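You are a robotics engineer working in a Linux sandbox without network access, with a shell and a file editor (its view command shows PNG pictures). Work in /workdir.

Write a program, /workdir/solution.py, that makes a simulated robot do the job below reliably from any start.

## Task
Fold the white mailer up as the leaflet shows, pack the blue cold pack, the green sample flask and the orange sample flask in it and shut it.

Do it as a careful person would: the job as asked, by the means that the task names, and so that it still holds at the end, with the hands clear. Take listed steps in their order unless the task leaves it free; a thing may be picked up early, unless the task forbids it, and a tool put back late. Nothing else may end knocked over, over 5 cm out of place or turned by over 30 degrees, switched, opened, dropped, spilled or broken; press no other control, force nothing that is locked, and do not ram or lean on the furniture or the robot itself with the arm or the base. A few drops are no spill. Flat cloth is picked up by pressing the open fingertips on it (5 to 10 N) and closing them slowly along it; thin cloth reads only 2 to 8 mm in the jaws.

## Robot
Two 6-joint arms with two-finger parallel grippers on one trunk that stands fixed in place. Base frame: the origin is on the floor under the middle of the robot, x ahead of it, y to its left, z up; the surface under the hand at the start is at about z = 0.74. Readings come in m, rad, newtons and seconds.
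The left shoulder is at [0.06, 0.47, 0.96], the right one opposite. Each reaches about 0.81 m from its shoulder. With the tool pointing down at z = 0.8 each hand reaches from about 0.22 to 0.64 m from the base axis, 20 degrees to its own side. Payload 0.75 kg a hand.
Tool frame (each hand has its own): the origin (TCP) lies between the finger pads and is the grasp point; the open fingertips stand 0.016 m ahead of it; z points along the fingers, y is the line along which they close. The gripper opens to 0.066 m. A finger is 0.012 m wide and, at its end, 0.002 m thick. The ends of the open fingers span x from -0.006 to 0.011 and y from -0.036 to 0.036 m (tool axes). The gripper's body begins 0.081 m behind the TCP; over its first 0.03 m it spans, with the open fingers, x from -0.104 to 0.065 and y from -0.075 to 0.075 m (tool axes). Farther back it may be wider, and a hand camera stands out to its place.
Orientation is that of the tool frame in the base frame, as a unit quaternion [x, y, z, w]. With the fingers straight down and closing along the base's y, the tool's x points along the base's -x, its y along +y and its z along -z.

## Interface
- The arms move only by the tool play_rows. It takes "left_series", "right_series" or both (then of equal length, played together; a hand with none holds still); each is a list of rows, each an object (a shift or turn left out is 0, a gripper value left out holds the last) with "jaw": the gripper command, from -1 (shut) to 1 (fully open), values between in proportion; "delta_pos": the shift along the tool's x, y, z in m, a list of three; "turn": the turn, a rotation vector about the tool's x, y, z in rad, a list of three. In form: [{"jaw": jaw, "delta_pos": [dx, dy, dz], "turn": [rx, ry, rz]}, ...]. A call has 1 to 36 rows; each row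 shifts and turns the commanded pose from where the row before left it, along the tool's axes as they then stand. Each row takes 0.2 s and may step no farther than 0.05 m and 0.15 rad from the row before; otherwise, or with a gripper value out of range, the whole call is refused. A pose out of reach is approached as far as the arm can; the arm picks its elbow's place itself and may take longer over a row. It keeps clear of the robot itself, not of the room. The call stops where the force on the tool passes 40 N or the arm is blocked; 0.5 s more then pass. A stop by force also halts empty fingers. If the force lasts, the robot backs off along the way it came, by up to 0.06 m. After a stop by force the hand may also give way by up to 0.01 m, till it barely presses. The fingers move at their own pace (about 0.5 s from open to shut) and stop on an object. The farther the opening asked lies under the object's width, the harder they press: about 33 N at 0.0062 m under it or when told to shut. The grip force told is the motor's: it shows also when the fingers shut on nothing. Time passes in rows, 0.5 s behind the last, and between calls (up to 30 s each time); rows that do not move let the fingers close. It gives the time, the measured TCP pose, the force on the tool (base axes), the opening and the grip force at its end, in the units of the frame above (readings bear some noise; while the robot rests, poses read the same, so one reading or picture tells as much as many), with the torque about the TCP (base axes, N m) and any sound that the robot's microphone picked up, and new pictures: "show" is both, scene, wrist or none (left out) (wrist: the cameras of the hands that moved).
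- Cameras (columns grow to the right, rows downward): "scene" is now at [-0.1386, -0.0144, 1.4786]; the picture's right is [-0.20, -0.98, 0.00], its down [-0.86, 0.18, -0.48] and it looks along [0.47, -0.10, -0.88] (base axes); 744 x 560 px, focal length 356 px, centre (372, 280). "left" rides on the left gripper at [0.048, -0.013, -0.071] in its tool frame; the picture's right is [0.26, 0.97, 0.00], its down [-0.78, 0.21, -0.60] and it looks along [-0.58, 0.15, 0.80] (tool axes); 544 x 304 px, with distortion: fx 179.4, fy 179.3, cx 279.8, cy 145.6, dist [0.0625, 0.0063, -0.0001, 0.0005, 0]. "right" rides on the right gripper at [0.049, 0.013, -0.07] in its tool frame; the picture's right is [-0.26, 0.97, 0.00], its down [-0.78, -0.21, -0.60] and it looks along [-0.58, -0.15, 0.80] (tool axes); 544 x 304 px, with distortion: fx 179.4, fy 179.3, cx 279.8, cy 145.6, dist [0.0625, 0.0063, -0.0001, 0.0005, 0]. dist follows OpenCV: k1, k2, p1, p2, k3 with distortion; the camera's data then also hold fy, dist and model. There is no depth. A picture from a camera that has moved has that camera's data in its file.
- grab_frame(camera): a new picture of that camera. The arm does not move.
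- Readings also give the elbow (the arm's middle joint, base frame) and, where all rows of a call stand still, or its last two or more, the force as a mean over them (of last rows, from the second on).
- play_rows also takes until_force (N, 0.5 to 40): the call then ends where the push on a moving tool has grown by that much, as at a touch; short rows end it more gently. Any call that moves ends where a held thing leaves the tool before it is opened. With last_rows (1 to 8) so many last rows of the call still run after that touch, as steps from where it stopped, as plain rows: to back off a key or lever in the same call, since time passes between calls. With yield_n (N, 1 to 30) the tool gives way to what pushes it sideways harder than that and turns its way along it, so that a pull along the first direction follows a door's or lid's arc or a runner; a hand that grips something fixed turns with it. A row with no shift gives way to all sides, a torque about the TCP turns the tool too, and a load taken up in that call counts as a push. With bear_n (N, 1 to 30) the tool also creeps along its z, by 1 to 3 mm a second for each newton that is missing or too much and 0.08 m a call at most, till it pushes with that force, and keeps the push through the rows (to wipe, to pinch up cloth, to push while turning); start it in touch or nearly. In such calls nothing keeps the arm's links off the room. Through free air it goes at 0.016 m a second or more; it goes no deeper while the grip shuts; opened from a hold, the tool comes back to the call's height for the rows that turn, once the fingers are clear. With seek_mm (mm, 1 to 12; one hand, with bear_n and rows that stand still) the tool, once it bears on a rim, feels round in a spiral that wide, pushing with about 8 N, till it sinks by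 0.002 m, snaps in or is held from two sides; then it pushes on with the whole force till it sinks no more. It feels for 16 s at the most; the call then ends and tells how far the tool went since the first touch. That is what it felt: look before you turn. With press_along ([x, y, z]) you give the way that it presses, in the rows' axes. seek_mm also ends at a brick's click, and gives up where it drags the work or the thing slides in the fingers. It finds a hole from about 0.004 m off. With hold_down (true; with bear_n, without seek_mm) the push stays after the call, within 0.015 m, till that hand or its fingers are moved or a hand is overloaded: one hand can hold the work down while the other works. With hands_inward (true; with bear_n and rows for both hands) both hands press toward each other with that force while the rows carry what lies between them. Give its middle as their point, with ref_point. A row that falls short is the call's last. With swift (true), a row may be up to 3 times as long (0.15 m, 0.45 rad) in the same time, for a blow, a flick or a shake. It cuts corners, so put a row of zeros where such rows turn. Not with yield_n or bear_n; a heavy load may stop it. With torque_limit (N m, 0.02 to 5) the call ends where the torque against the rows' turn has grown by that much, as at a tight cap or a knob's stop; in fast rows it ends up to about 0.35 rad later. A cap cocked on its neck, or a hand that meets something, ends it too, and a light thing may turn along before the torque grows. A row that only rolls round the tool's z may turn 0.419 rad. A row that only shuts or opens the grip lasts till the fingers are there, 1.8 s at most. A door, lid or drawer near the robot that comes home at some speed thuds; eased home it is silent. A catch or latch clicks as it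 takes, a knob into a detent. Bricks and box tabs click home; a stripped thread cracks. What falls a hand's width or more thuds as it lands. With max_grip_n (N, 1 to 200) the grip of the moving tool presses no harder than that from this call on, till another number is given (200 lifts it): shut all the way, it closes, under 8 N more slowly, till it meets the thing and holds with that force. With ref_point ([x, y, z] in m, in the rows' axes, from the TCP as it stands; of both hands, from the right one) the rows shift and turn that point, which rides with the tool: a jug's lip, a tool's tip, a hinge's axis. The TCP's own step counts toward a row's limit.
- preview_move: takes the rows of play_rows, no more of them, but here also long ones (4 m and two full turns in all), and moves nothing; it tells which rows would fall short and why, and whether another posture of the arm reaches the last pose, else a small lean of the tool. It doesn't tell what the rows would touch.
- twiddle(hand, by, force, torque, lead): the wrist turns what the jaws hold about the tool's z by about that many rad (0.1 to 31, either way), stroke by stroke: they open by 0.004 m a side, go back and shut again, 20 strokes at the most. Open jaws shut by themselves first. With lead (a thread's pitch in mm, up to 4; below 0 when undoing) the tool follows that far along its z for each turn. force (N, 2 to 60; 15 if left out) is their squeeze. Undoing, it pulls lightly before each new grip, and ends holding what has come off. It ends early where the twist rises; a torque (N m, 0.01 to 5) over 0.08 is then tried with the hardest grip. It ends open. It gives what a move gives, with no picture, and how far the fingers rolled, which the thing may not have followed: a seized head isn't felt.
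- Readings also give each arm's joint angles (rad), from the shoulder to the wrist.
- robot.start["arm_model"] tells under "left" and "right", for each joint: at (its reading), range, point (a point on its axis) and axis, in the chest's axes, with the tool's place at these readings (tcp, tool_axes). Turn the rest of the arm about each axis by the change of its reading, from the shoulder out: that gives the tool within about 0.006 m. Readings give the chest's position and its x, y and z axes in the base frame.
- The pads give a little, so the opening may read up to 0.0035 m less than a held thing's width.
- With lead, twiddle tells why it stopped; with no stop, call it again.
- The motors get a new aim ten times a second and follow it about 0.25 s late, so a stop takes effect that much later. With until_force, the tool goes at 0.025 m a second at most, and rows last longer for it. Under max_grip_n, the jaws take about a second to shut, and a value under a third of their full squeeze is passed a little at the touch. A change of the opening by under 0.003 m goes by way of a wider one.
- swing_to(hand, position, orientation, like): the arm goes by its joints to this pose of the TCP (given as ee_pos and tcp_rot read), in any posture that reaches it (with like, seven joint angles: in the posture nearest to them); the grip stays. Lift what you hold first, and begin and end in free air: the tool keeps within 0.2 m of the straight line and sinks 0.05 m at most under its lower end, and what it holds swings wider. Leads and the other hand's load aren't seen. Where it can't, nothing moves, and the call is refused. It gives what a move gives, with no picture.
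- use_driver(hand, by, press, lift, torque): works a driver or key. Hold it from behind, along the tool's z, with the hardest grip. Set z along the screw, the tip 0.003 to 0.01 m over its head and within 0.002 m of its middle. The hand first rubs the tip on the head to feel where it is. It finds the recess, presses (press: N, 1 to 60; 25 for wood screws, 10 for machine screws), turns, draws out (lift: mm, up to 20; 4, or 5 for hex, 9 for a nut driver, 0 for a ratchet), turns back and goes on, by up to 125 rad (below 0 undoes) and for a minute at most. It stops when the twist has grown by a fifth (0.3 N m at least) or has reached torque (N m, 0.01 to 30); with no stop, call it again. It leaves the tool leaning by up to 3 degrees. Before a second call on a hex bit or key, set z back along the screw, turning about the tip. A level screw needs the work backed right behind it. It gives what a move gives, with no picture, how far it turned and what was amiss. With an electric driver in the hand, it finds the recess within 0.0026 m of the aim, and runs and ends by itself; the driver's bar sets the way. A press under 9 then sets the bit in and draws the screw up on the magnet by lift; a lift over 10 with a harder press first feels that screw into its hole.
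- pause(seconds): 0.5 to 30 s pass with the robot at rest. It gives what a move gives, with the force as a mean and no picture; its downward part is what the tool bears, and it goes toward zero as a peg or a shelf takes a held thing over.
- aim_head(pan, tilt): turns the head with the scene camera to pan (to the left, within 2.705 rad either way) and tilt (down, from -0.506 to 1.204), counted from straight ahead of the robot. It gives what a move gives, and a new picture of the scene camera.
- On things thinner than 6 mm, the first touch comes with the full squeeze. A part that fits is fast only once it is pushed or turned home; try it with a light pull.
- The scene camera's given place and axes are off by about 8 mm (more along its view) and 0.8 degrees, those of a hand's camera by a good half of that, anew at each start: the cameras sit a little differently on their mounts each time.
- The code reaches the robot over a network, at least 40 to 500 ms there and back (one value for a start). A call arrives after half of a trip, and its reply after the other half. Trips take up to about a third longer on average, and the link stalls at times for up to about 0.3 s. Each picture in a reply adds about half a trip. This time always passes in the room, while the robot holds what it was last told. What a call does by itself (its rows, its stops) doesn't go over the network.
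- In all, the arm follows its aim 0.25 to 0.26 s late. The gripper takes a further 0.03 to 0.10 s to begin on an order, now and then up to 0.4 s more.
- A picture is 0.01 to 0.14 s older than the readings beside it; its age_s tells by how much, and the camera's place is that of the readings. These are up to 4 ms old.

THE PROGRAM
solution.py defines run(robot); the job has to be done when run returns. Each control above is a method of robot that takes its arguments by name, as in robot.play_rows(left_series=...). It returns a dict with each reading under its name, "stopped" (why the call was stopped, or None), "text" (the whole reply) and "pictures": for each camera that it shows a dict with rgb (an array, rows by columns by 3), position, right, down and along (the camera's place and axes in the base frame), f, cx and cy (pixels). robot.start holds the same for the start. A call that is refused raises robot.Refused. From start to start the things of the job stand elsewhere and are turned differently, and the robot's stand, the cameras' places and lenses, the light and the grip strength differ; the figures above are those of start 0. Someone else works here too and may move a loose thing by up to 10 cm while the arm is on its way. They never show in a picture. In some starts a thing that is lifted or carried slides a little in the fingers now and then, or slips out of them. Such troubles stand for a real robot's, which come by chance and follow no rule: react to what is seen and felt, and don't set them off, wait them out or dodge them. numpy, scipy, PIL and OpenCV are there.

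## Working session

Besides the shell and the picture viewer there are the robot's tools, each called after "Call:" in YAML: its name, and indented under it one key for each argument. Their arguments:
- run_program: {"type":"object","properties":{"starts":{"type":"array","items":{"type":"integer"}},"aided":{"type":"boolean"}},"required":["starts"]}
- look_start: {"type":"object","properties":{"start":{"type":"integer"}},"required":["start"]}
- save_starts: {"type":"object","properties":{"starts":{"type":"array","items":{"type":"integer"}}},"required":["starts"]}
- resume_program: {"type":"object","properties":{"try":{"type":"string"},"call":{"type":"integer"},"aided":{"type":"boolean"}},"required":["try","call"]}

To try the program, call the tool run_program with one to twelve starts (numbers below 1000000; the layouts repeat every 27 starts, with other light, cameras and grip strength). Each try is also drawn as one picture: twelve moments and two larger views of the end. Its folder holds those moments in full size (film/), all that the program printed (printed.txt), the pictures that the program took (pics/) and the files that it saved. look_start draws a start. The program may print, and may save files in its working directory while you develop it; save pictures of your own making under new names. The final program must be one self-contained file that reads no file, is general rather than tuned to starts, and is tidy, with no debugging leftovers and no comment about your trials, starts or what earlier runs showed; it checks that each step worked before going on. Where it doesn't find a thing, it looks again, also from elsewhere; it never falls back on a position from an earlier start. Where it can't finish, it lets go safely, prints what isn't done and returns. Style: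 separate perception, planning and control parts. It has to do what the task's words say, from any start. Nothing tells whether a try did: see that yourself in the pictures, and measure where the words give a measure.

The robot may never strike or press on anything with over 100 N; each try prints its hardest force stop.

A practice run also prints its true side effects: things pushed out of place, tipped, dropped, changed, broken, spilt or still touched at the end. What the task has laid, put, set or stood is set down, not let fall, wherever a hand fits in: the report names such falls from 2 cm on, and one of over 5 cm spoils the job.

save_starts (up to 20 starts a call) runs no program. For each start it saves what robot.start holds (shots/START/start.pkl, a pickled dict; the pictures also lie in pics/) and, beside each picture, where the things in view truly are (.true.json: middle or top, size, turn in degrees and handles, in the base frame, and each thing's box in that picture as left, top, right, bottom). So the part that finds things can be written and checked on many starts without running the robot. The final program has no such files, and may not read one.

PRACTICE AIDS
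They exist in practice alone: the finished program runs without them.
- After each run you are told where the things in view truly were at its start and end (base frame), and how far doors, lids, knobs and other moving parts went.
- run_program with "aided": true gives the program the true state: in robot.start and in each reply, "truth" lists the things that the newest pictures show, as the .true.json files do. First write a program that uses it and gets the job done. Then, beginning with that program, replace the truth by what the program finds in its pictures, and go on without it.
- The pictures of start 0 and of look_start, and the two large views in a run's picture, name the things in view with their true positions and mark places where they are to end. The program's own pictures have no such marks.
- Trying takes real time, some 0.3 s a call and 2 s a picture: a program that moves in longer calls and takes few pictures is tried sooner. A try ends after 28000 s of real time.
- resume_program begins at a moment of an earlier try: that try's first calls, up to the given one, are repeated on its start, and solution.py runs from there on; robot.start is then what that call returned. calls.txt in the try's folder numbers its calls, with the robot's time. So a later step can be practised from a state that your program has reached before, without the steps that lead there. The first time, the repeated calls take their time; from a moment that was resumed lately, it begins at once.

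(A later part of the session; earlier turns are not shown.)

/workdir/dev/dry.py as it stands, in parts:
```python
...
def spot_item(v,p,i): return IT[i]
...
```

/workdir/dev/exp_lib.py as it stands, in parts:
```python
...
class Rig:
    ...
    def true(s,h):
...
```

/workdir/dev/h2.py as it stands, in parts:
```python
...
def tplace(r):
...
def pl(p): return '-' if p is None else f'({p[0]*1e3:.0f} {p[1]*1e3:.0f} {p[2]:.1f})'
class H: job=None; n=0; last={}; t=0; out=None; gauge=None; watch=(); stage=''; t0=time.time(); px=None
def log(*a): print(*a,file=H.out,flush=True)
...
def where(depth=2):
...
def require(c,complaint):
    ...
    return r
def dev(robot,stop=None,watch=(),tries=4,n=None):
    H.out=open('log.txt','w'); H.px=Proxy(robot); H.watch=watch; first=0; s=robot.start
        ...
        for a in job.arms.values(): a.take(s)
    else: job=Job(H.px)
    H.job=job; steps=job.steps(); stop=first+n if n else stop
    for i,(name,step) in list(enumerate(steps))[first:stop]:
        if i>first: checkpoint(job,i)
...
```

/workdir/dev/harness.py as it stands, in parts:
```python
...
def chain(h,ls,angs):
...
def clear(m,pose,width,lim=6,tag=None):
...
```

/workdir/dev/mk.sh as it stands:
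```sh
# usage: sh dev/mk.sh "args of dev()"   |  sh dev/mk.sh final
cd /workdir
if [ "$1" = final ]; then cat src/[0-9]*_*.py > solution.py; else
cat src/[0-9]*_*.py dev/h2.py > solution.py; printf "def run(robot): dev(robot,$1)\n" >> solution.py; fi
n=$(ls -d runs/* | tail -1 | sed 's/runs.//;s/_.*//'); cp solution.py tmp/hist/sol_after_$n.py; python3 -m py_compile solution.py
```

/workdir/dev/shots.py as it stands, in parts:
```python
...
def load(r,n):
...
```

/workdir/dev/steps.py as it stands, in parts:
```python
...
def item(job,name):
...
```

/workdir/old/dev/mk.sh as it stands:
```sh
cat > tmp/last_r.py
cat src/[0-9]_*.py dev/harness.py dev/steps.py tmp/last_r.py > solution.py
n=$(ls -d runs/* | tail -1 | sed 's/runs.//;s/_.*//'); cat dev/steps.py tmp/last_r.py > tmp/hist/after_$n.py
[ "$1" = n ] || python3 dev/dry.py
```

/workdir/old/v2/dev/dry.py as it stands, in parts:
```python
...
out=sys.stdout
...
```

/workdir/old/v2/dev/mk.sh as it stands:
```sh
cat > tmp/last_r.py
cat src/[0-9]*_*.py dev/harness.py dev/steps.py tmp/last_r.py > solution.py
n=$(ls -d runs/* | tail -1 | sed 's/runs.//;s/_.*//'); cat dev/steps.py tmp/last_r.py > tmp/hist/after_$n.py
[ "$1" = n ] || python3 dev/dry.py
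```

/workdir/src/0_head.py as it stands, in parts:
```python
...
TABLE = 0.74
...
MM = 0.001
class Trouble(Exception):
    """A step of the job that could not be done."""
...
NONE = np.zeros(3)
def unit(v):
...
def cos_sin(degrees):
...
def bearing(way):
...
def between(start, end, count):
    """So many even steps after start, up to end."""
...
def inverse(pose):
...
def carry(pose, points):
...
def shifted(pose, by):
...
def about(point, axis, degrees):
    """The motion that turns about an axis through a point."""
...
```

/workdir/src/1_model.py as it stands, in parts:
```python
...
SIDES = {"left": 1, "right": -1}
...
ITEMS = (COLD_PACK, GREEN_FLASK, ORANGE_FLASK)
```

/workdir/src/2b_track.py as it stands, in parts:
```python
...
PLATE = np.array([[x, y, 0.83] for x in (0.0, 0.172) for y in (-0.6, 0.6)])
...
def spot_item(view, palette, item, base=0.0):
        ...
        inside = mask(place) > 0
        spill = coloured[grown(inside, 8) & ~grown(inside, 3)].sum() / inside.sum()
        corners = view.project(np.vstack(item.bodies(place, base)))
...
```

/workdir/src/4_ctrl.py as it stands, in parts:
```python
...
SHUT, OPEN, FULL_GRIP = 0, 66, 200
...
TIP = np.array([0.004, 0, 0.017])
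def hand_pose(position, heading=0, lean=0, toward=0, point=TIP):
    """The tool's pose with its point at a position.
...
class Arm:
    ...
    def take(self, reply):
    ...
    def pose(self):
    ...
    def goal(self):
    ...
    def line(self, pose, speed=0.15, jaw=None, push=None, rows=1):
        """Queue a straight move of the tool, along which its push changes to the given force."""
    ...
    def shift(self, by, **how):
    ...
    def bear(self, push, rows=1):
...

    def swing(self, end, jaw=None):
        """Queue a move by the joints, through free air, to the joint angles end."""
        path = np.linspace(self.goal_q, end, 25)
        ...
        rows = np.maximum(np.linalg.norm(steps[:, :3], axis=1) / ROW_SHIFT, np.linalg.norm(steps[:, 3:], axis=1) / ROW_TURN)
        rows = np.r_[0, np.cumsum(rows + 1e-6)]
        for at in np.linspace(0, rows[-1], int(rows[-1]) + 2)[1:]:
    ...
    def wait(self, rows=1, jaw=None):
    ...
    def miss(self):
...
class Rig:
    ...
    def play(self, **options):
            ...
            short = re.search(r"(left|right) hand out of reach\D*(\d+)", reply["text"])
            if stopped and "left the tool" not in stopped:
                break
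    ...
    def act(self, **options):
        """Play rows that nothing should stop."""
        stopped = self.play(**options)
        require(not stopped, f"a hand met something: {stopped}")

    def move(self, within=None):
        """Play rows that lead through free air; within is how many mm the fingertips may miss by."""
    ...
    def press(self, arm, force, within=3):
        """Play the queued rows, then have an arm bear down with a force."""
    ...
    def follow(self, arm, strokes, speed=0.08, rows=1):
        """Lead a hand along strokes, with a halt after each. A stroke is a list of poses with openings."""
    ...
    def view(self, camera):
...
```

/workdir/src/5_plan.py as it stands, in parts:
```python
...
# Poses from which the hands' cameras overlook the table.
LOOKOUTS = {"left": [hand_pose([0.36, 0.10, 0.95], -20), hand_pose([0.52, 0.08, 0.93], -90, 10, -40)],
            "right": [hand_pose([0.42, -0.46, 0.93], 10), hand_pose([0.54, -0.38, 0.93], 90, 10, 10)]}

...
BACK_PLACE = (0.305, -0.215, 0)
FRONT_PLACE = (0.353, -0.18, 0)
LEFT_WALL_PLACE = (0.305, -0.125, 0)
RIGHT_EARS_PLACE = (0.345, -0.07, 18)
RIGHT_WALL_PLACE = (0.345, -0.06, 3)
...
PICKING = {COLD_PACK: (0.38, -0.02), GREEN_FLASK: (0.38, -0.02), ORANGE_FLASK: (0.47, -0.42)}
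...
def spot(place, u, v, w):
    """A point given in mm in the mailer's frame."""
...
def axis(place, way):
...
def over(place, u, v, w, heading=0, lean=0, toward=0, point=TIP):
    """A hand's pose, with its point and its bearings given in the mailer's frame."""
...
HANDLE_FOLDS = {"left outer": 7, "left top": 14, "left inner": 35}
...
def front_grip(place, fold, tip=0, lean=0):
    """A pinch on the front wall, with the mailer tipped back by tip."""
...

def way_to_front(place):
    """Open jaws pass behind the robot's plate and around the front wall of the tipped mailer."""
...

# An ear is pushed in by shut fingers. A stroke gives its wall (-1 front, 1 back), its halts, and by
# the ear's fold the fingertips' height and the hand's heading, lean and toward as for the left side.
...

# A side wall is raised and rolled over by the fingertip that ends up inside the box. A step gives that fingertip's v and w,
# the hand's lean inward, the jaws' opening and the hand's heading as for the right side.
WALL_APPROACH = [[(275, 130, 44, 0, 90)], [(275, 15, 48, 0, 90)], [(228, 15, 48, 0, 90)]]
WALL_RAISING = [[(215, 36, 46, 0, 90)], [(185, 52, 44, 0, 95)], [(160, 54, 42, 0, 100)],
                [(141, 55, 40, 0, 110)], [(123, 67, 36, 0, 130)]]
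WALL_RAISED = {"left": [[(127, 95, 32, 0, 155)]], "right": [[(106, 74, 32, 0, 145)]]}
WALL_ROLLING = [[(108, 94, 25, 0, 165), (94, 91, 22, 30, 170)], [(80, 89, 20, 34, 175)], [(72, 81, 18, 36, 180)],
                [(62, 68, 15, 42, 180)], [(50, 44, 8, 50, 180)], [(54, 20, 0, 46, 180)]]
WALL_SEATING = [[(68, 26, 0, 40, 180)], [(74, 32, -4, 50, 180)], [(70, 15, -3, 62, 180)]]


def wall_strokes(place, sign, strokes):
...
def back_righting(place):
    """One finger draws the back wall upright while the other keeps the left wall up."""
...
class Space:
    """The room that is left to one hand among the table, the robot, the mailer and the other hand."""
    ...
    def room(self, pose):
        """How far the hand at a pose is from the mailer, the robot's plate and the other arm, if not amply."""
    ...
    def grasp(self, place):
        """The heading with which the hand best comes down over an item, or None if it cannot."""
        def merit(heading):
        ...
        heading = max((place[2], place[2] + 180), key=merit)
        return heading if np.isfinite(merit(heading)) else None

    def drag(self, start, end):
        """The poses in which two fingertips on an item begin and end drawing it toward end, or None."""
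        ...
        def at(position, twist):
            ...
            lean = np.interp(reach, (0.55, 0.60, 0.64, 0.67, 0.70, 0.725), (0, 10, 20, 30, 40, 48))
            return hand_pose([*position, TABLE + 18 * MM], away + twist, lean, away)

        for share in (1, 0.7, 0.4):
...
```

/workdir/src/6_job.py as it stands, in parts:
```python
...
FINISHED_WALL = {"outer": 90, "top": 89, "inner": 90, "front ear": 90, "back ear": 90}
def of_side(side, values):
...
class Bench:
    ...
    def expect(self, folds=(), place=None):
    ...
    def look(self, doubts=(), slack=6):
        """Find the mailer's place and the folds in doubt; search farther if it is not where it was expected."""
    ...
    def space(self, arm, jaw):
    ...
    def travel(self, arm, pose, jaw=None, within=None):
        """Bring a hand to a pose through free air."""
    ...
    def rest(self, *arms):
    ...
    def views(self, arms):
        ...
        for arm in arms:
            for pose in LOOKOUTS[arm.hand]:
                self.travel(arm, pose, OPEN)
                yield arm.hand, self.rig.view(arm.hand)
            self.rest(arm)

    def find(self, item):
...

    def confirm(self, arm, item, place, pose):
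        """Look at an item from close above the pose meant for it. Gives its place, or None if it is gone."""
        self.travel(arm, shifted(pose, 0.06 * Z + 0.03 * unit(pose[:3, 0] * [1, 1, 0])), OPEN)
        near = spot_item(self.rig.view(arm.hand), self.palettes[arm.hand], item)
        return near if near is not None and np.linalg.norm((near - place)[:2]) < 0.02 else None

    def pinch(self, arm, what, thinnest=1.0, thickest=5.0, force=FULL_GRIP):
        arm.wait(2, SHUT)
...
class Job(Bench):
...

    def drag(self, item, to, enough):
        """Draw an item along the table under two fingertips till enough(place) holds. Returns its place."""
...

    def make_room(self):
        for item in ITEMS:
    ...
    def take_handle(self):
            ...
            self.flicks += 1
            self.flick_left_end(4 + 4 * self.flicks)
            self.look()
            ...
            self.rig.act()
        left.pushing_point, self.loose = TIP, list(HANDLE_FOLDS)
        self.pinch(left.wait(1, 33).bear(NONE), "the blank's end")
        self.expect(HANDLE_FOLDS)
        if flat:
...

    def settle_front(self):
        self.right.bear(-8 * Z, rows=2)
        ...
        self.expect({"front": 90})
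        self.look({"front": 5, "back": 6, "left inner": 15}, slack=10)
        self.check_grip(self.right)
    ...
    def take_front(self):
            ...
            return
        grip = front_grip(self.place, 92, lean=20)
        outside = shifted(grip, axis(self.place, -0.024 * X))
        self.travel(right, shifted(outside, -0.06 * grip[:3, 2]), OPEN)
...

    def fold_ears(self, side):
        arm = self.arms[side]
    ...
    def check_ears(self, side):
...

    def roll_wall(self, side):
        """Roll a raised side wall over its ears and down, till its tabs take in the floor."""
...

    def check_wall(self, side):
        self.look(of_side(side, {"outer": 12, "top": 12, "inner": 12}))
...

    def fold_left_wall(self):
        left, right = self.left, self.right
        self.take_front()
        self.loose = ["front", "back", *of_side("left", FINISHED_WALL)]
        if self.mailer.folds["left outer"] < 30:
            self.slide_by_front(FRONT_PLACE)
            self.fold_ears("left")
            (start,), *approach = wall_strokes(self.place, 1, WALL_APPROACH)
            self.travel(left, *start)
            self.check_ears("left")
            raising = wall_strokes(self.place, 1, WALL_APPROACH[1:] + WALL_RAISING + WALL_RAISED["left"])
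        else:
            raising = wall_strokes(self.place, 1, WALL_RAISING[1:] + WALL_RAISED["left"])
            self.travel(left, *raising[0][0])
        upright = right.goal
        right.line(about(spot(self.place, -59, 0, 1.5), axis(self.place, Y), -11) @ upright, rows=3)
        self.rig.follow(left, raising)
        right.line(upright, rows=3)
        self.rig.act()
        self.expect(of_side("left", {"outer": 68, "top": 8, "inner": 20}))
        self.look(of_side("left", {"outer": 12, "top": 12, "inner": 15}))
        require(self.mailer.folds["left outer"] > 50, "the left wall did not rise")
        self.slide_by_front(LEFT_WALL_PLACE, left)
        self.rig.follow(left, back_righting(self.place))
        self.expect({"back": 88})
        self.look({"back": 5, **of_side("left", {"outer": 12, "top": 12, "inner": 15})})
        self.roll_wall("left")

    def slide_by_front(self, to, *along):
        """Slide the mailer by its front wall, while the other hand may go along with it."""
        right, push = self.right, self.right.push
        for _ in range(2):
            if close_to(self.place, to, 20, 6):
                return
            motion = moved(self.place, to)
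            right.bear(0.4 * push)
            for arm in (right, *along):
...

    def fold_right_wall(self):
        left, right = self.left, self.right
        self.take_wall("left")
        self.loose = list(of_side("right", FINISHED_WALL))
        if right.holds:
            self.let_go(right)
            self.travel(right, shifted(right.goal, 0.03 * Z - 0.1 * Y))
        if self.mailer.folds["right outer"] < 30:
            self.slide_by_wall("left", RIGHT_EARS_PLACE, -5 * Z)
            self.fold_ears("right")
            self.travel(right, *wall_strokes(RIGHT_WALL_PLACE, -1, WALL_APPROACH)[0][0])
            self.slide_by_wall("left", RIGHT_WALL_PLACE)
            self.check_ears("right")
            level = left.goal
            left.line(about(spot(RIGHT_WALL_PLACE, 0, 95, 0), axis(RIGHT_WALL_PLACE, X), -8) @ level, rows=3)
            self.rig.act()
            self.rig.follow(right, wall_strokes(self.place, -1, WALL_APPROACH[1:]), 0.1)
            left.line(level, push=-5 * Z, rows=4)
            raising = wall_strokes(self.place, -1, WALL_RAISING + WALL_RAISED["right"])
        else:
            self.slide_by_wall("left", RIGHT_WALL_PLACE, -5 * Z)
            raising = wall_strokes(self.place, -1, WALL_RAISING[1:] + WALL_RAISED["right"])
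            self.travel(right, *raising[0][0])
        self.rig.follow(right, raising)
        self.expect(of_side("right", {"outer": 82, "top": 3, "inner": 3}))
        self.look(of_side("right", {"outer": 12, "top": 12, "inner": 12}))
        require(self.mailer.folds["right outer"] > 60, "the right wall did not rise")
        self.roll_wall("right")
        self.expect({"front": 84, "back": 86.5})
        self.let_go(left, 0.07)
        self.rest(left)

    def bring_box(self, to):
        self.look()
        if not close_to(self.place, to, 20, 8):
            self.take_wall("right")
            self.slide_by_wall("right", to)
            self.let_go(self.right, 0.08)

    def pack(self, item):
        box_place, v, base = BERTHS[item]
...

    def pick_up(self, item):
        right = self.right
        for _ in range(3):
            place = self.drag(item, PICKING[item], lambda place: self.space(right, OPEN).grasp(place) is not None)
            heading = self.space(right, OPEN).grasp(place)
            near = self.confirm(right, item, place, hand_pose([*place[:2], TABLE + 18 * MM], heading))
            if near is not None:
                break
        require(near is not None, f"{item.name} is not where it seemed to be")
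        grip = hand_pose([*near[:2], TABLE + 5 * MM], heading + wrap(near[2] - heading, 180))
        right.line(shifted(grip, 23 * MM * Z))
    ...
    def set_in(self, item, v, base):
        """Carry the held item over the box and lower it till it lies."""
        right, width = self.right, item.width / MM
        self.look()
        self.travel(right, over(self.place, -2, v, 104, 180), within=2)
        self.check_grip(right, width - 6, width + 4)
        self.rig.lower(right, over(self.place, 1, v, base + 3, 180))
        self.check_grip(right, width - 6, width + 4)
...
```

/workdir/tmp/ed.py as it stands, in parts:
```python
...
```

```bash
cd /workdir; cat > tmp/e.py <<'E'
import sys; sys.path.insert(0,'tmp')
from ed import *
P,J,C='src/5_plan.py','src/6_job.py','src/4_ctrl.py'
sub(P,"FRONT_PLACE = (0.353, -0.18, 0)","FRONT_PLACE = (0.362, -0.18, 0)")
# ears
cut(P,"# An ear is pushed in by shut fingers.","# A side wall is raised",'''# An ear is pushed in by shut fingers. A stroke gives its wall (-1 front, 1 back), the ear's folds at the
# halts and on the way back, the way out as v and w, and then, by the ear's fold, the fingertips' height
# and the hand's heading, lean and toward as for the left side.
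FRONT_EAR = (-1, (-35, 90, 158), (122, 83), (60, 40), [(60, 28, -90, 32, -90), (140, 28, -90, 38, -90)])
EAR_STROKES = {
    "left": [FRONT_EAR,
             (1, (-55, 20, 98), (62,), (60, 40), [(0, 27, -95, 49, -96), (50, 27, -95, 49, -90)]),
             (1, (25, 100, 152), (120,), (10, 65), [(55, 42, -158, 34, -42), (100, 30, -158, 34, -42)])],
    "right": [(1, (-50, 20, 100, 160), (124, 85), (60, 40),
               [(-50, 29, -95, 53, -97), (20, 29, -94, 54, -96), (55, 29, -89, 54, -93),
                (100, 37, -82, 54, -90), (130, 37, -62, 52, -72), (158, 37, -48, 54, -63)]),
              FRONT_EAR]}


def ear_stroke(place, sign, wall, halts, way_back, way_out, holds):
    """The pose from which to begin pushing an ear in, and the strokes that do it and come back out."""
    def at(fold, radius=43, aside=(0, 0)):
        folds, *columns = np.transpose(holds)
        w, heading, lean, toward = (np.interp(fold, folds, column) for column in columns)
        cos, sin = cos_sin(fold)
        u, v = 59 - radius * sin + 5 * cos, 90 + radius * cos + 5 * sin
        return over(place, wall * u, sign * (v + aside[0]), w + aside[1], sign * heading, lean, sign * toward)

    strokes = [[at(halts[0])]]
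    strokes += [[at(fold) for fold in between(a, b, (b - a) // 14 + 1)] for a, b in zip(halts, halts[1:])]
    strokes.append([at(fold, 48) for fold in way_back] + [at(way_back[-1], 48, way_out)])
    return at(halts[0], aside=(60, 40)), [[(pose, SHUT) for pose in stroke] for stroke in strokes]


''')
sub(P,"""[(72, 81, 18, 36, 180)],
                [(62, 68, 15, 42, 180)], [(50, 44, 8, 50, 180)], [(54, 20, 0, 46, 180)]]
WALL_SEATING = [[(68, 26, 0, 40, 180)], [(74, 32, -4, 50, 180)], [(70, 15, -3, 62, 180)]]""",
"""[(72, 81, 18, 36, 180)],
                [(62, 68, 15, 42, 180)]]
WALL_ROLLING_AGAIN = [[(95, 120, 30, 66, 180)], [(95, 84, 30, 66, 180)], [(62, 80, 26, 66, 180)], [(52, 58, 16, 58, 180)]]
WALL_LOWERING = [[(50, 44, 8, 50, 180)], [(54, 20, 0, 46, 180)]]
WALL_SEATING = [[(68, 26, 0, 40, 180)], [(74, 32, -4, 50, 180)], [(70, 15, -3, 62, 180)]]""")
sub(P,"""LOOKOUTS = {"left": [hand_pose([0.36, 0.10, 0.95], -20), hand_pose([0.52, 0.08, 0.93], -90, 10, -40)],
            "right": [hand_pose([0.42, -0.46, 0.93], 10), hand_pose([0.54, -0.38, 0.93], 90, 10, 10)]}""",
"""LOOKOUTS = {"left": [hand_pose([0.36, 0.10, 0.95], -20), hand_pose([0.52, 0.08, 0.93], -90, 10, -40),
                     hand_pose([0.34, 0.05, 0.90], -140)],
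            "right": [hand_pose([0.42, -0.50, 0.93], 10), hand_pose([0.54, -0.38, 0.93], 90, 10, 10),
                      hand_pose([0.32, -0.45, 0.90], 130)]}""")
sub(P,"""            return hand_pose([*position, TABLE + 18 * MM], away + twist, lean, away)
""","""            lean = lean * cos_sin(away) - [np.interp(position[0], (0.2, 0.3), (35, 0)), 0]
            return hand_pose([*position, TABLE + 18 * MM], away + twist, np.linalg.norm(lean), bearing(lean))
""")
sub(P,"""        return heading if np.isfinite(merit(heading)) else None""","""        return heading if np.isfinite(merit(heading)) and place[0] > PLATE[-1, 0] + 0.1 else None""")
sub(P,"""def way_to_front(place):""",'''def sprung_front_grip(place, fold):
    """The pinch on the upright front wall, set down to where that spot is when the wall has sprung back."""
    cos, sin = cos_sin(fold)
    return shifted(front_grip(place, 92, lean=20), axis(place, 42 * MM * np.array([-cos, 0, sin - 1])))


def way_to_front(place):''')
# control
sub(C,'''    def swing(self, end, jaw=None):
        """Queue a move by the joints, through free air, to the joint angles end."""''','''    def swing(self, end, jaw=None):
        """Queue a move by the joints, through free air, to the joint angles end; at half the pace with a load."""''')
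sub(C,"rows = np.r_[0, np.cumsum(rows + 1e-6)]","rows = np.r_[0, np.cumsum(rows + 1e-6)] * (2 if self.holds else 1)")
sub(C,"""            if stopped and "left the tool" not in stopped:""","""            if stopped and ("left the tool" not in stopped or any(arm.holds in ITEMS for arm in moving)):""")
sub(C,'f"a hand met something: {stopped}"','f"a move was {stopped}"')
# job
sub(J,"""            for pose in LOOKOUTS[arm.hand]:
                self.travel(arm, pose, OPEN)
                yield arm.hand, self.rig.view(arm.hand)
""","""            for pose in LOOKOUTS[arm.hand]:
                if self.space(arm, OPEN).room(pose) > Space.WANTED:
                    self.travel(arm, pose, OPEN)
                    yield arm.hand, self.rig.view(arm.hand)
""")
cut(J,"    def confirm(","    def pinch(",'''    def confirm(self, arm, item, place, pose):
        """Look at an item from close above the pose meant for it. Gives its place or None, and if it is as expected."""
        self.travel(arm, shifted(pose, 0.06 * Z + 0.03 * unit(pose[:3, 0] * [1, 1, 0])), OPEN)
        near = spot_item(self.rig.view(arm.hand), self.palettes[arm.hand], item)
        return near, near is not None and np.linalg.norm((near - place)[:2]) < 0.02

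''')
cut(J,"    def drag(self, item","    def make_room",'''    def drag(self, item, to, enough, place=None):
        """Draw an item along the table under two fingertips till enough(place) holds. Returns its place."""
        for _ in range(6):
            place = self.find(item) if place is None else place
            if enough(place):
                return place
            for arm in sorted(self.arms.values(), key=lambda arm: np.linalg.norm(place[:2] - arm.chain.shoulder[:2])):
                poses = self.space(arm, 28).drag(place[:2], np.array(to))
                if poses:
                    break
            require(poses, f"{item.name} lies out of reach")
            self.rest(self.right if arm is self.left else self.left)
            near, as_expected = self.confirm(arm, item, place, poses[0])
            if as_expected:
                first = shifted(poses[0], (near - place) * [1, 1, 0])
                arm.line(shifted(first, 8 * MM * Z), jaw=28)
                self.rig.move(within=4)
                self.rig.press(arm.line(first, 0.04).bear(-4 * Z), 8)
                arm.line(poses[1], 0.08).bear(NONE).shift(0.06 * Z)
                self.rig.act()
            place = None if as_expected else near
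            self.rest(arm)
        raise Trouble(f"{item.name} would not be drawn aside")

''')
cut(J,"    def pick_up(self, item):","        grip = hand_pose([*near",'''    def pick_up(self, item):
        right, near = self.right, None
        for _ in range(4):
            place = self.drag(item, PICKING[item], lambda place: self.space(right, OPEN).grasp(place) is not None, near)
            heading = self.space(right, OPEN).grasp(place)
            near, as_expected = self.confirm(right, item, place, hand_pose([*place[:2], TABLE + 18 * MM], heading))
            if as_expected:
                break
        require(as_expected, f"{item.name} is not where it seemed to be")
''')
sub(J,'''        """Carry the held item over the box and lower it till it lies."""
        right, width = self.right, item.width / MM
        self.look()
        self.travel(right, over(self.place, -2, v, 104, 180), within=2)
        self.check_grip(right, width - 6, width + 4)
''','''        """Carry the held item low to the box, lift it over the wall and lower it till it lies."""
        right, width = self.right, item.width / MM
        self.look()
        beside = np.copysign(165, carry(inverse(self.mailer.pose()), right.tip)[1])
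        right.shift(0.036 * Z, speed=0.05)
        self.travel(right, over(self.place, -12, beside, 42, 180))
        self.check_grip(right, width - 6, width + 4)
        self.look()
        right.line(over(self.place, -12, beside, 104, 180), 0.1).line(over(self.place, -2, v, 104, 180), 0.1)
        self.rig.move(within=2)
        self.check_grip(right, width - 6, width + 4)
''')
sub(J,"self.flick_left_end(4 + 4 * self.flicks)","self.flick_left_end(8 + 4 * self.flicks)")
sub(J,"""        left.pushing_point, self.loose = TIP, list(HANDLE_FOLDS)
""","""        left.pushing_point, self.loose = TIP, list(HANDLE_FOLDS)
        require(left.miss() < 7 * MM, "the finger did not get under the blank's end")
""")
cut(J,"        grip = front_grip(self.place, 92, lean=20)\n        outside","    def fold_ears",'''        self.look({"front": 20})
        grip = sprung_front_grip(self.place, self.mailer.folds["front"])
        self.travel(right, shifted(grip, -0.06 * grip[:3, 2]), OPEN)
        self.rig.follow(right, [[(grip, OPEN)], [(grip, 24)]], 0.08, rows=2)
        right.line(shifted(grip, (front_grip(self.place, 92, lean=20) - grip)[2, 3] * Z), jaw=SHUT, rows=4)
        self.pinch(right, "the front wall")
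        self.settle_front(slack=20)

''')
sub(J,"def settle_front(self):","def settle_front(self, slack=10):")
sub(J,'''"left inner": 15}, slack=10)''','''"left inner": 15}, slack)''')
cut(J,"    def roll_wall(self, side):","    def check_wall",'''    def is_rolled(self, side):
        return self.mailer.folds[f"{side} top"] + self.mailer.folds[f"{side} inner"] > 75

    def roll_wall(self, side):
        """Roll a raised side wall over its ears and down. A finger that catches on its crease is lifted."""
        arm, sign = self.arms[side], SIDES[side]
        rolling = wall_strokes(self.place, sign, WALL_ROLLING_AGAIN if self.is_rolled(side) else WALL_ROLLING)
        if self.is_rolled(side):
            self.travel(arm, *rolling[0][0])
        for stroke in rolling + wall_strokes(self.place, sign, WALL_LOWERING):
            self.rig.follow(arm, [stroke], 0.06)
            for _ in range(3):
                if arm.goal[2, 3] > TABLE + 0.085 and arm.miss() > 10 * MM:
                    arm.shift(4 * MM * Z)
                    self.rig.act()
            require(arm.miss() < 18 * MM, f"the {side} wall does not roll over")
        self.expect(of_side(side, {"outer": 90, "top": 75, "inner": 85, "front ear": 90, "back ear": 90}))
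        self.look({"back": 4})

    def lock_wall(self, side):
        """Squeeze a rolled wall shut and draw its inner panel down till the tabs click into the floor."""
        arm, sign, rig = self.arms[side], SIDES[side], self.rig
        rig.follow(arm, wall_strokes(self.place, sign, WALL_SEATING), 0.05)
        clicks, stroke = rig.clicks, 22 * MM * Z
        arm.wait(4, SHUT)
        rig.act(max_grip_n=5)
        for squeeze in (10, 13, 16):
            if arm.width > 11.5:
                # The tabs have stuck on the floor short of their slots: lift them a little.
                arm.wait(1, SHUT).shift(stroke, speed=0.02)
                rig.act(max_grip_n=squeeze)
                arm.wait(1, SHUT).shift(-stroke, speed=0.015)
                rig.act(max_grip_n=4)
        for squeeze in (4, 6, 3):
            if rig.clicks == clicks:
                arm.wait(2, 18).shift(stroke, speed=0.04)
                rig.act()
                arm.wait(4, SHUT).shift(-stroke, speed=0.015)
                rig.act(max_grip_n=squeeze)
        arm.wait(2, 45).shift(0.09 * Z)
        rig.act(max_grip_n=FULL_GRIP)
        self.expect(of_side(side, FINISHED_WALL))
        self.check_wall(side)
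        for v in (89.5, 87):
            ridge = over(self.place, -5, sign * v, 77, 180)
            arm.line(shifted(ridge, 23 * MM * Z), jaw=SHUT).line(shifted(ridge, 9 * MM * Z), 0.05)
            rig.move(within=2)
            rig.press(arm.line(ridge, 0.03), 24)
            arm.bear(NONE).shift(0.03 * Z)
        rig.act()
        self.check_wall(side)

''')
cut(J,"    def fold_left_wall(self):","    def slide_by_front",'''    def fold_left_wall(self):
        self.take_front()
        self.loose = ["front", "back", *of_side("left", FINISHED_WALL)]
        if self.is_rolled("left"):
            self.slide_by_front(LEFT_WALL_PLACE)
        else:
            self.raise_left_wall()
        self.roll_wall("left")
        self.lock_wall("left")

    def raise_left_wall(self):
        """Fold the ears in and raise the wall; the front wall leans out meanwhile to lift its ear clear."""
        left, right = self.left, self.right
        if self.mailer.folds["left outer"] < 30:
            self.slide_by_front(FRONT_PLACE)
            self.fold_ears("left")
            self.travel(left, *wall_strokes(self.place, 1, WALL_APPROACH)[0][0])
            self.check_ears("left")
            raising = wall_strokes(self.place, 1, WALL_APPROACH[1:] + WALL_RAISING + WALL_RAISED["left"])
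        else:
            raising = wall_strokes(self.place, 1, WALL_RAISING[1:] + WALL_RAISED["left"])
            self.travel(left, *raising[0][0])
        upright = right.goal
        right.line(about(spot(self.place, -59, 0, 1.5), axis(self.place, Y), -11) @ upright, rows=3)
        self.rig.follow(left, raising)
        right.line(upright, rows=3)
        self.rig.act()
        self.expect(of_side("left", {"outer": 68, "top": 4, "inner": 22}))
        self.look(of_side("left", {"outer": 12, "top": 6, "inner": 15}))
        require(self.mailer.folds["left outer"] > 50, "the left wall did not rise")
        self.slide_by_front(LEFT_WALL_PLACE, left)
        self.rig.follow(left, back_righting(self.place))
        self.expect({"back": 88})
        self.look({"back": 5, "left outer": 12})

''')
cut(J,"    def fold_right_wall(self):","    def bring_box",'''    def fold_right_wall(self):
        left, right = self.left, self.right
        self.take_wall("left")
        self.loose = list(of_side("right", FINISHED_WALL))
        if right.holds:
            self.let_go(right)
            self.travel(right, shifted(right.goal, 0.03 * Z - 0.1 * Y))
        if self.is_rolled("right"):
            self.slide_by_wall("left", RIGHT_WALL_PLACE, -5 * Z)
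        else:
            self.raise_right_wall()
        self.roll_wall("right")
        self.lock_wall("right")
        self.expect({"front": 84, "back": 86.5})
        self.let_go(left, 0.07)
        self.rest(left)

    def raise_right_wall(self):
        """Fold the ears in and raise the wall; the left hand tips the box to let the fingers under it."""
        left, right = self.left, self.right
        if self.mailer.folds["right outer"] < 30:
            self.slide_by_wall("left", RIGHT_EARS_PLACE, -5 * Z)
            self.fold_ears("right")
            self.travel(right, *wall_strokes(RIGHT_WALL_PLACE, -1, WALL_APPROACH)[0][0])
            self.slide_by_wall("left", RIGHT_WALL_PLACE)
            self.check_ears("right")
            level = left.goal
            left.line(about(spot(RIGHT_WALL_PLACE, 0, 95, 0), axis(RIGHT_WALL_PLACE, X), -8) @ level, rows=3)
            self.rig.act()
            self.rig.follow(right, wall_strokes(self.place, -1, WALL_APPROACH[1:]), 0.1)
            left.line(level, push=-5 * Z, rows=4)
            raising = wall_strokes(self.place, -1, WALL_RAISING + WALL_RAISED["right"])
        else:
            self.slide_by_wall("left", RIGHT_WALL_PLACE, -5 * Z)
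            raising = wall_strokes(self.place, -1, WALL_RAISING[1:] + WALL_RAISED["right"])
            self.travel(right, *raising[0][0])
        self.rig.follow(right, raising)
        self.expect(of_side("right", {"outer": 82, "top": 3, "inner": 3}))
        self.look(of_side("right", {"outer": 12, "top": 12, "inner": 12}))
        require(self.mailer.folds["right outer"] > 60, "the right wall did not rise")

''')
sub('src/2b_track.py',".sum() / inside.sum()",".sum() / max(inside.sum(), 1)",0)
E
python3 tmp/e.py; grep -n "inside.sum" src/*.py; sed -n '/^def spot_item/,/^class Tracker/p' src/2b_track.py; sh dev/mk.sh ""; cat dev/dry.py | head -70; python3 dev/dry.py 13 2>&1 | grep -v '^S' | tail
```

```text
src/2b_track.py:100:        spill = coloured[grown(inside, 8) & ~grown(inside, 3)].sum() / max(inside.sum(), 1)
def spot_item(view, palette, item, base=0.0):
    """The place of an item that lies at a height above the table, or None if it is not in plain view."""
    coloured, bare, dark = palette.coloured(view, item.hue), palette.bare(view), palette.dark(view)
    evidence = np.select([coloured, bare, dark], [1, -1, 0], 0.4).astype(np.float32)
    count, _, boxes, middles = cv2.connectedComponentsWithStats(np.uint8(grown(grown(coloured, 5), -5)))
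    xs, ys = np.arange(0.15, 0.72, 4 * MM), np.arange(-0.6, 0.28, 4 * MM)
    grid = np.stack(np.meshgrid(xs, ys, [TABLE + base + item.height]), -1).reshape(-1, 3)
    pixels, found = view.project(grid), [(0.0, None)]

    def mask(place):
        return cover(view, item.bodies(place, base))

    def score(place):
        return total(evidence, mask(place))

    for blob in range(1, count):
        gaps = np.linalg.norm(pixels - middles[blob], axis=1)
        middle = grid[np.argmin(gaps), :2]
        if gaps.min() > 8 or not 0.1 < boxes[blob, cv2.CC_STAT_AREA] / max(mask([*middle, 0]).sum(), 1) < 1.8:
            continue
        place = max((climb(score, np.r_[middle, yaw], [0.01, 0.01, 10]) for yaw in range(0, 360, 60)), key=score)
        place = climb(score, place, [0.003, 0.003, 4])
        inside = mask(place) > 0
        spill = coloured[grown(inside, 8) & ~grown(inside, 3)].sum() / max(inside.sum(), 1)
        corners = view.project(np.vstack(item.bodies(place, base)))
        framed = (corners > -4).all() and (corners < np.add(inside.shape[::-1], 4)).all()
        plain = framed and bare[inside].mean() < 0.42 and dark[inside].mean() < 0.25
        if plain and coloured[inside].mean() > item.least_colour and spill < 0.1:
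            found.append((evidence[inside].mean(), place))
    return max(found, key=lambda entry: entry[0])[1]


def shows_in_box(view, palette, item, box):
    """Whether a view into the open box shows an item's colour on the inside."""
    inside = [box.point(u, v, w) for u in (-56, 56) for v in (-84, 84) for w in (3, 45)]
    whole = cover(view, item.bodies(box.place)).sum()
    return palette.coloured(view, item.hue)[cover(view, [np.array(inside)]) > 0].sum() > 0.3 * item.least_colour * whole


class Tracker:
"""kinematic dry run of the whole job with perception stubbed out: python3 dev/dry.py [start]"""
import sys,os,traceback,pickle,glob,json,numpy as np
os.makedirs('/workdir/tmp/dry',exist_ok=True); os.chdir('/workdir/tmp/dry')
exec(compile(''.join(open(f).read() for f in sorted(glob.glob('/workdir/src/[0-9]*_*.py')))+open('/workdir/dev/h2.py').read(),'all','exec'),globals())
N=int(sys.argv[1]) if len(sys.argv)>1 else 13
S=pickle.load(open(f'/workdir/shots/{N}/start.pkl','rb')); TR={}
for f in glob.glob(f'/workdir/shots/{N}/pics/*.true.json'):
    j=json.load(open(f)); TR.update({t['name']:t for t in (j if isinstance(j,list) else next(v for v in j.values() if isinstance(v,list)))})
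IT={i:next((np.r_[t['centre'][:2],t['yaw']] for n,t in TR.items() if n in i.name),np.array(d)) for i,d in zip(ITEMS,([.38,.09,0],[.53,0,30],[.5,-.44,60]))}
LOW=[]
class Fake:
    class Refused(Exception): pass
    start=S; t=0; w={'left':.066,'right':.066}
    def reply(s):
        r={'time_s':s.t,'stopped':None,'text':''}
        for h,a in H.job.arms.items():
            P=a.chain.read_pose(a.goal_q); q=np.zeros(7); q[[0,1,3,4,5,6]]=a.goal_q
            r.update({h+'_ee_pos':P[:3,3],h+'_tcp_rot':Rotation.from_matrix(P[:3,:3]).as_quat(),h+'_joint angles':q,h+'_ft_force':-a.push,h+'_grip_width':s.w[h]})
        return r
    def play_rows(s,**k):
        for h in HANDS:
            for r in k.get(h+'_series',[]):
                if 'jaw' in r: s.w[h]=(r['jaw']+1)*.033
        s.t+=.2*len(k.get('left_series') or k['right_series'])+.7; return s.reply()
    def pause(s,seconds): return s.reply()
    def grab_frame(s,camera): return {'pictures':{},'text':''}
_step=Arm._step
def step(a,q,jaw=None):
    lim=min((q-a.chain.limits[:,0]).min(),(a.chain.limits[:,1]-q).min())
    if abs(q[4])<.24 or lim<.06: log('X singular/limit',a.hand,where(),q.round(2).tolist())
    p=surface(hand_parts(a.chain.true_pose(q),a.width)); LOW.append((where(9),p[p[:,2]<TABLE+.026]))
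    _step(a,q,jaw)
Arm._step=step
def survey(j): j.rest(j.left,j.right); j.mailer=Mailer(tplace({'truth':list(TR.values())})); j.tracker=1
Job.survey=survey; Bench.look=lambda j,*a,**k: None; Bench.check_grip=lambda *a: None
Rig.view=lambda *a: None; Bench.find=lambda j,i: IT[i]; shows_in_box=lambda *a: True; Bench.palettes=None
def spot_item(v,p,i): return IT[i]
_drag=Space.drag
def sdrag(s,a,b):
    H.poses=r=_drag(s,a,b); return r or None
Space.drag=sdrag
_conf=Bench.confirm
def conf(j,arm,item,place,pose):
    j.palettes=dict.fromkeys(HANDS); r=_conf(j,arm,item,place,pose)
    if where(1)=='drag': IT[item]=np.r_[carry(H.poses[1],TIP)[:2],place[2]]; log('I drag',item,arm.hand,pl(place),pl(IT[item]))
    return r
Bench.confirm=conf
_bb=Job.bring_blank
def bb(j): _bb(j); j.expect(place=BACK_PLACE)
Job.bring_blank=bb
checkpoint=lambda *a: None
dev(Fake(),stop=int(sys.argv[2]) if len(sys.argv)>2 else None,tries=1); pickle.dump(LOW,open('low.pkl','wb'))
os.system("grep -E '^[A-Z]|^  [A-Z] ' log.txt | uniq -w 45 | cut -c1-170")
I drag the blue cold pack left (355 93 11.0) (415 115 11.0)
I drag the green sample flask right (508 -24 -65.0) (520 50 -65.0)
I drag the orange sample flask right (545 -453 -124.0) (470 -460 -124.0)
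X singular/limit left fold_back [1.02, 0.51, 1.9, 1.4, 0.22, -0.36]
X singular/limit left fold_back [1.07, 0.47, 1.94, 1.61, 0.12, -0.59]
X singular/limit left fold_back [1.02, 0.51, 1.9, 1.4, 0.22, -0.36]
I drag the blue cold pack left (415 115 11.0) (380 -20 11.0)
I drag the green sample flask left (520 50 -65.0) (380 -20 -65.0)
```

```bash
cd /workdir; cat > tmp/e.py <<'E'
import sys; sys.path.insert(0,'tmp')
from ed import *
H='dev/h2.py'
sub(H,"            return r\n        return call","""            if name=='play_rows':
                for inj in H.inject:
                    if inj[0] in where(9).split('>') and (len(inj)<3 or inj[2] in where(9)):
                        inj[1]-=1
                        if inj[1]==0:
                            for a in job.arms.values(): a.take(r)
                            log(f'T #{H.n} INJECTED',where(4)); raise Trouble('injected')
            return r
        return call""")
sub(H,"class H: job=None;","class H: inject=(); job=None;")
sub(H,"def dev(robot,stop=None,watch=(),tries=4,n=None):","""def layout(s):
    p=tplace(s)
    if p is None: return None
    return min((np.linalg.norm(p[:2]-q[:2]),n) for n,q in pickle.load(open('/workdir/dev/layouts.pkl','rb')).items())[1]
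def dev(robot,stop=None,watch=(),tries=4,n=None,inject={}):""")
sub(H,"    else: job=Job(H.px)\n","    else: job=Job(H.px)\n    H.inject=[list(i) for i in inject.get(layout(s) if s['time_s']<5 else None,inject.get('all',()))]\n")
E
python3 tmp/e.py; python3 - <<'E'
import glob,json,pickle,numpy as np
L={}
for n in range(27):
    for f in glob.glob(f'/workdir/shots/{n}/pics/*.true.json'):
        j=json.load(open(f))
        for t in (j if isinstance(j,list) else next(v for v in j.values() if isinstance(v,list))):
            if t['name']=='white mailer': L[n]=np.array(t['centre'][:2])
pickle.dump(L,open('/workdir/dev/layouts.pkl','wb')); print(len(L), min(np.linalg.norm(L[a]-L[b]) for a in L for b in L if a<b))
E
sh dev/mk.sh "watch=('lock_wall','fold_back'),inject={1:[('lock_wall',4,'left'),('lock_wall',4,'right')]}"
```

```text
27 0.0010000000000000009
```

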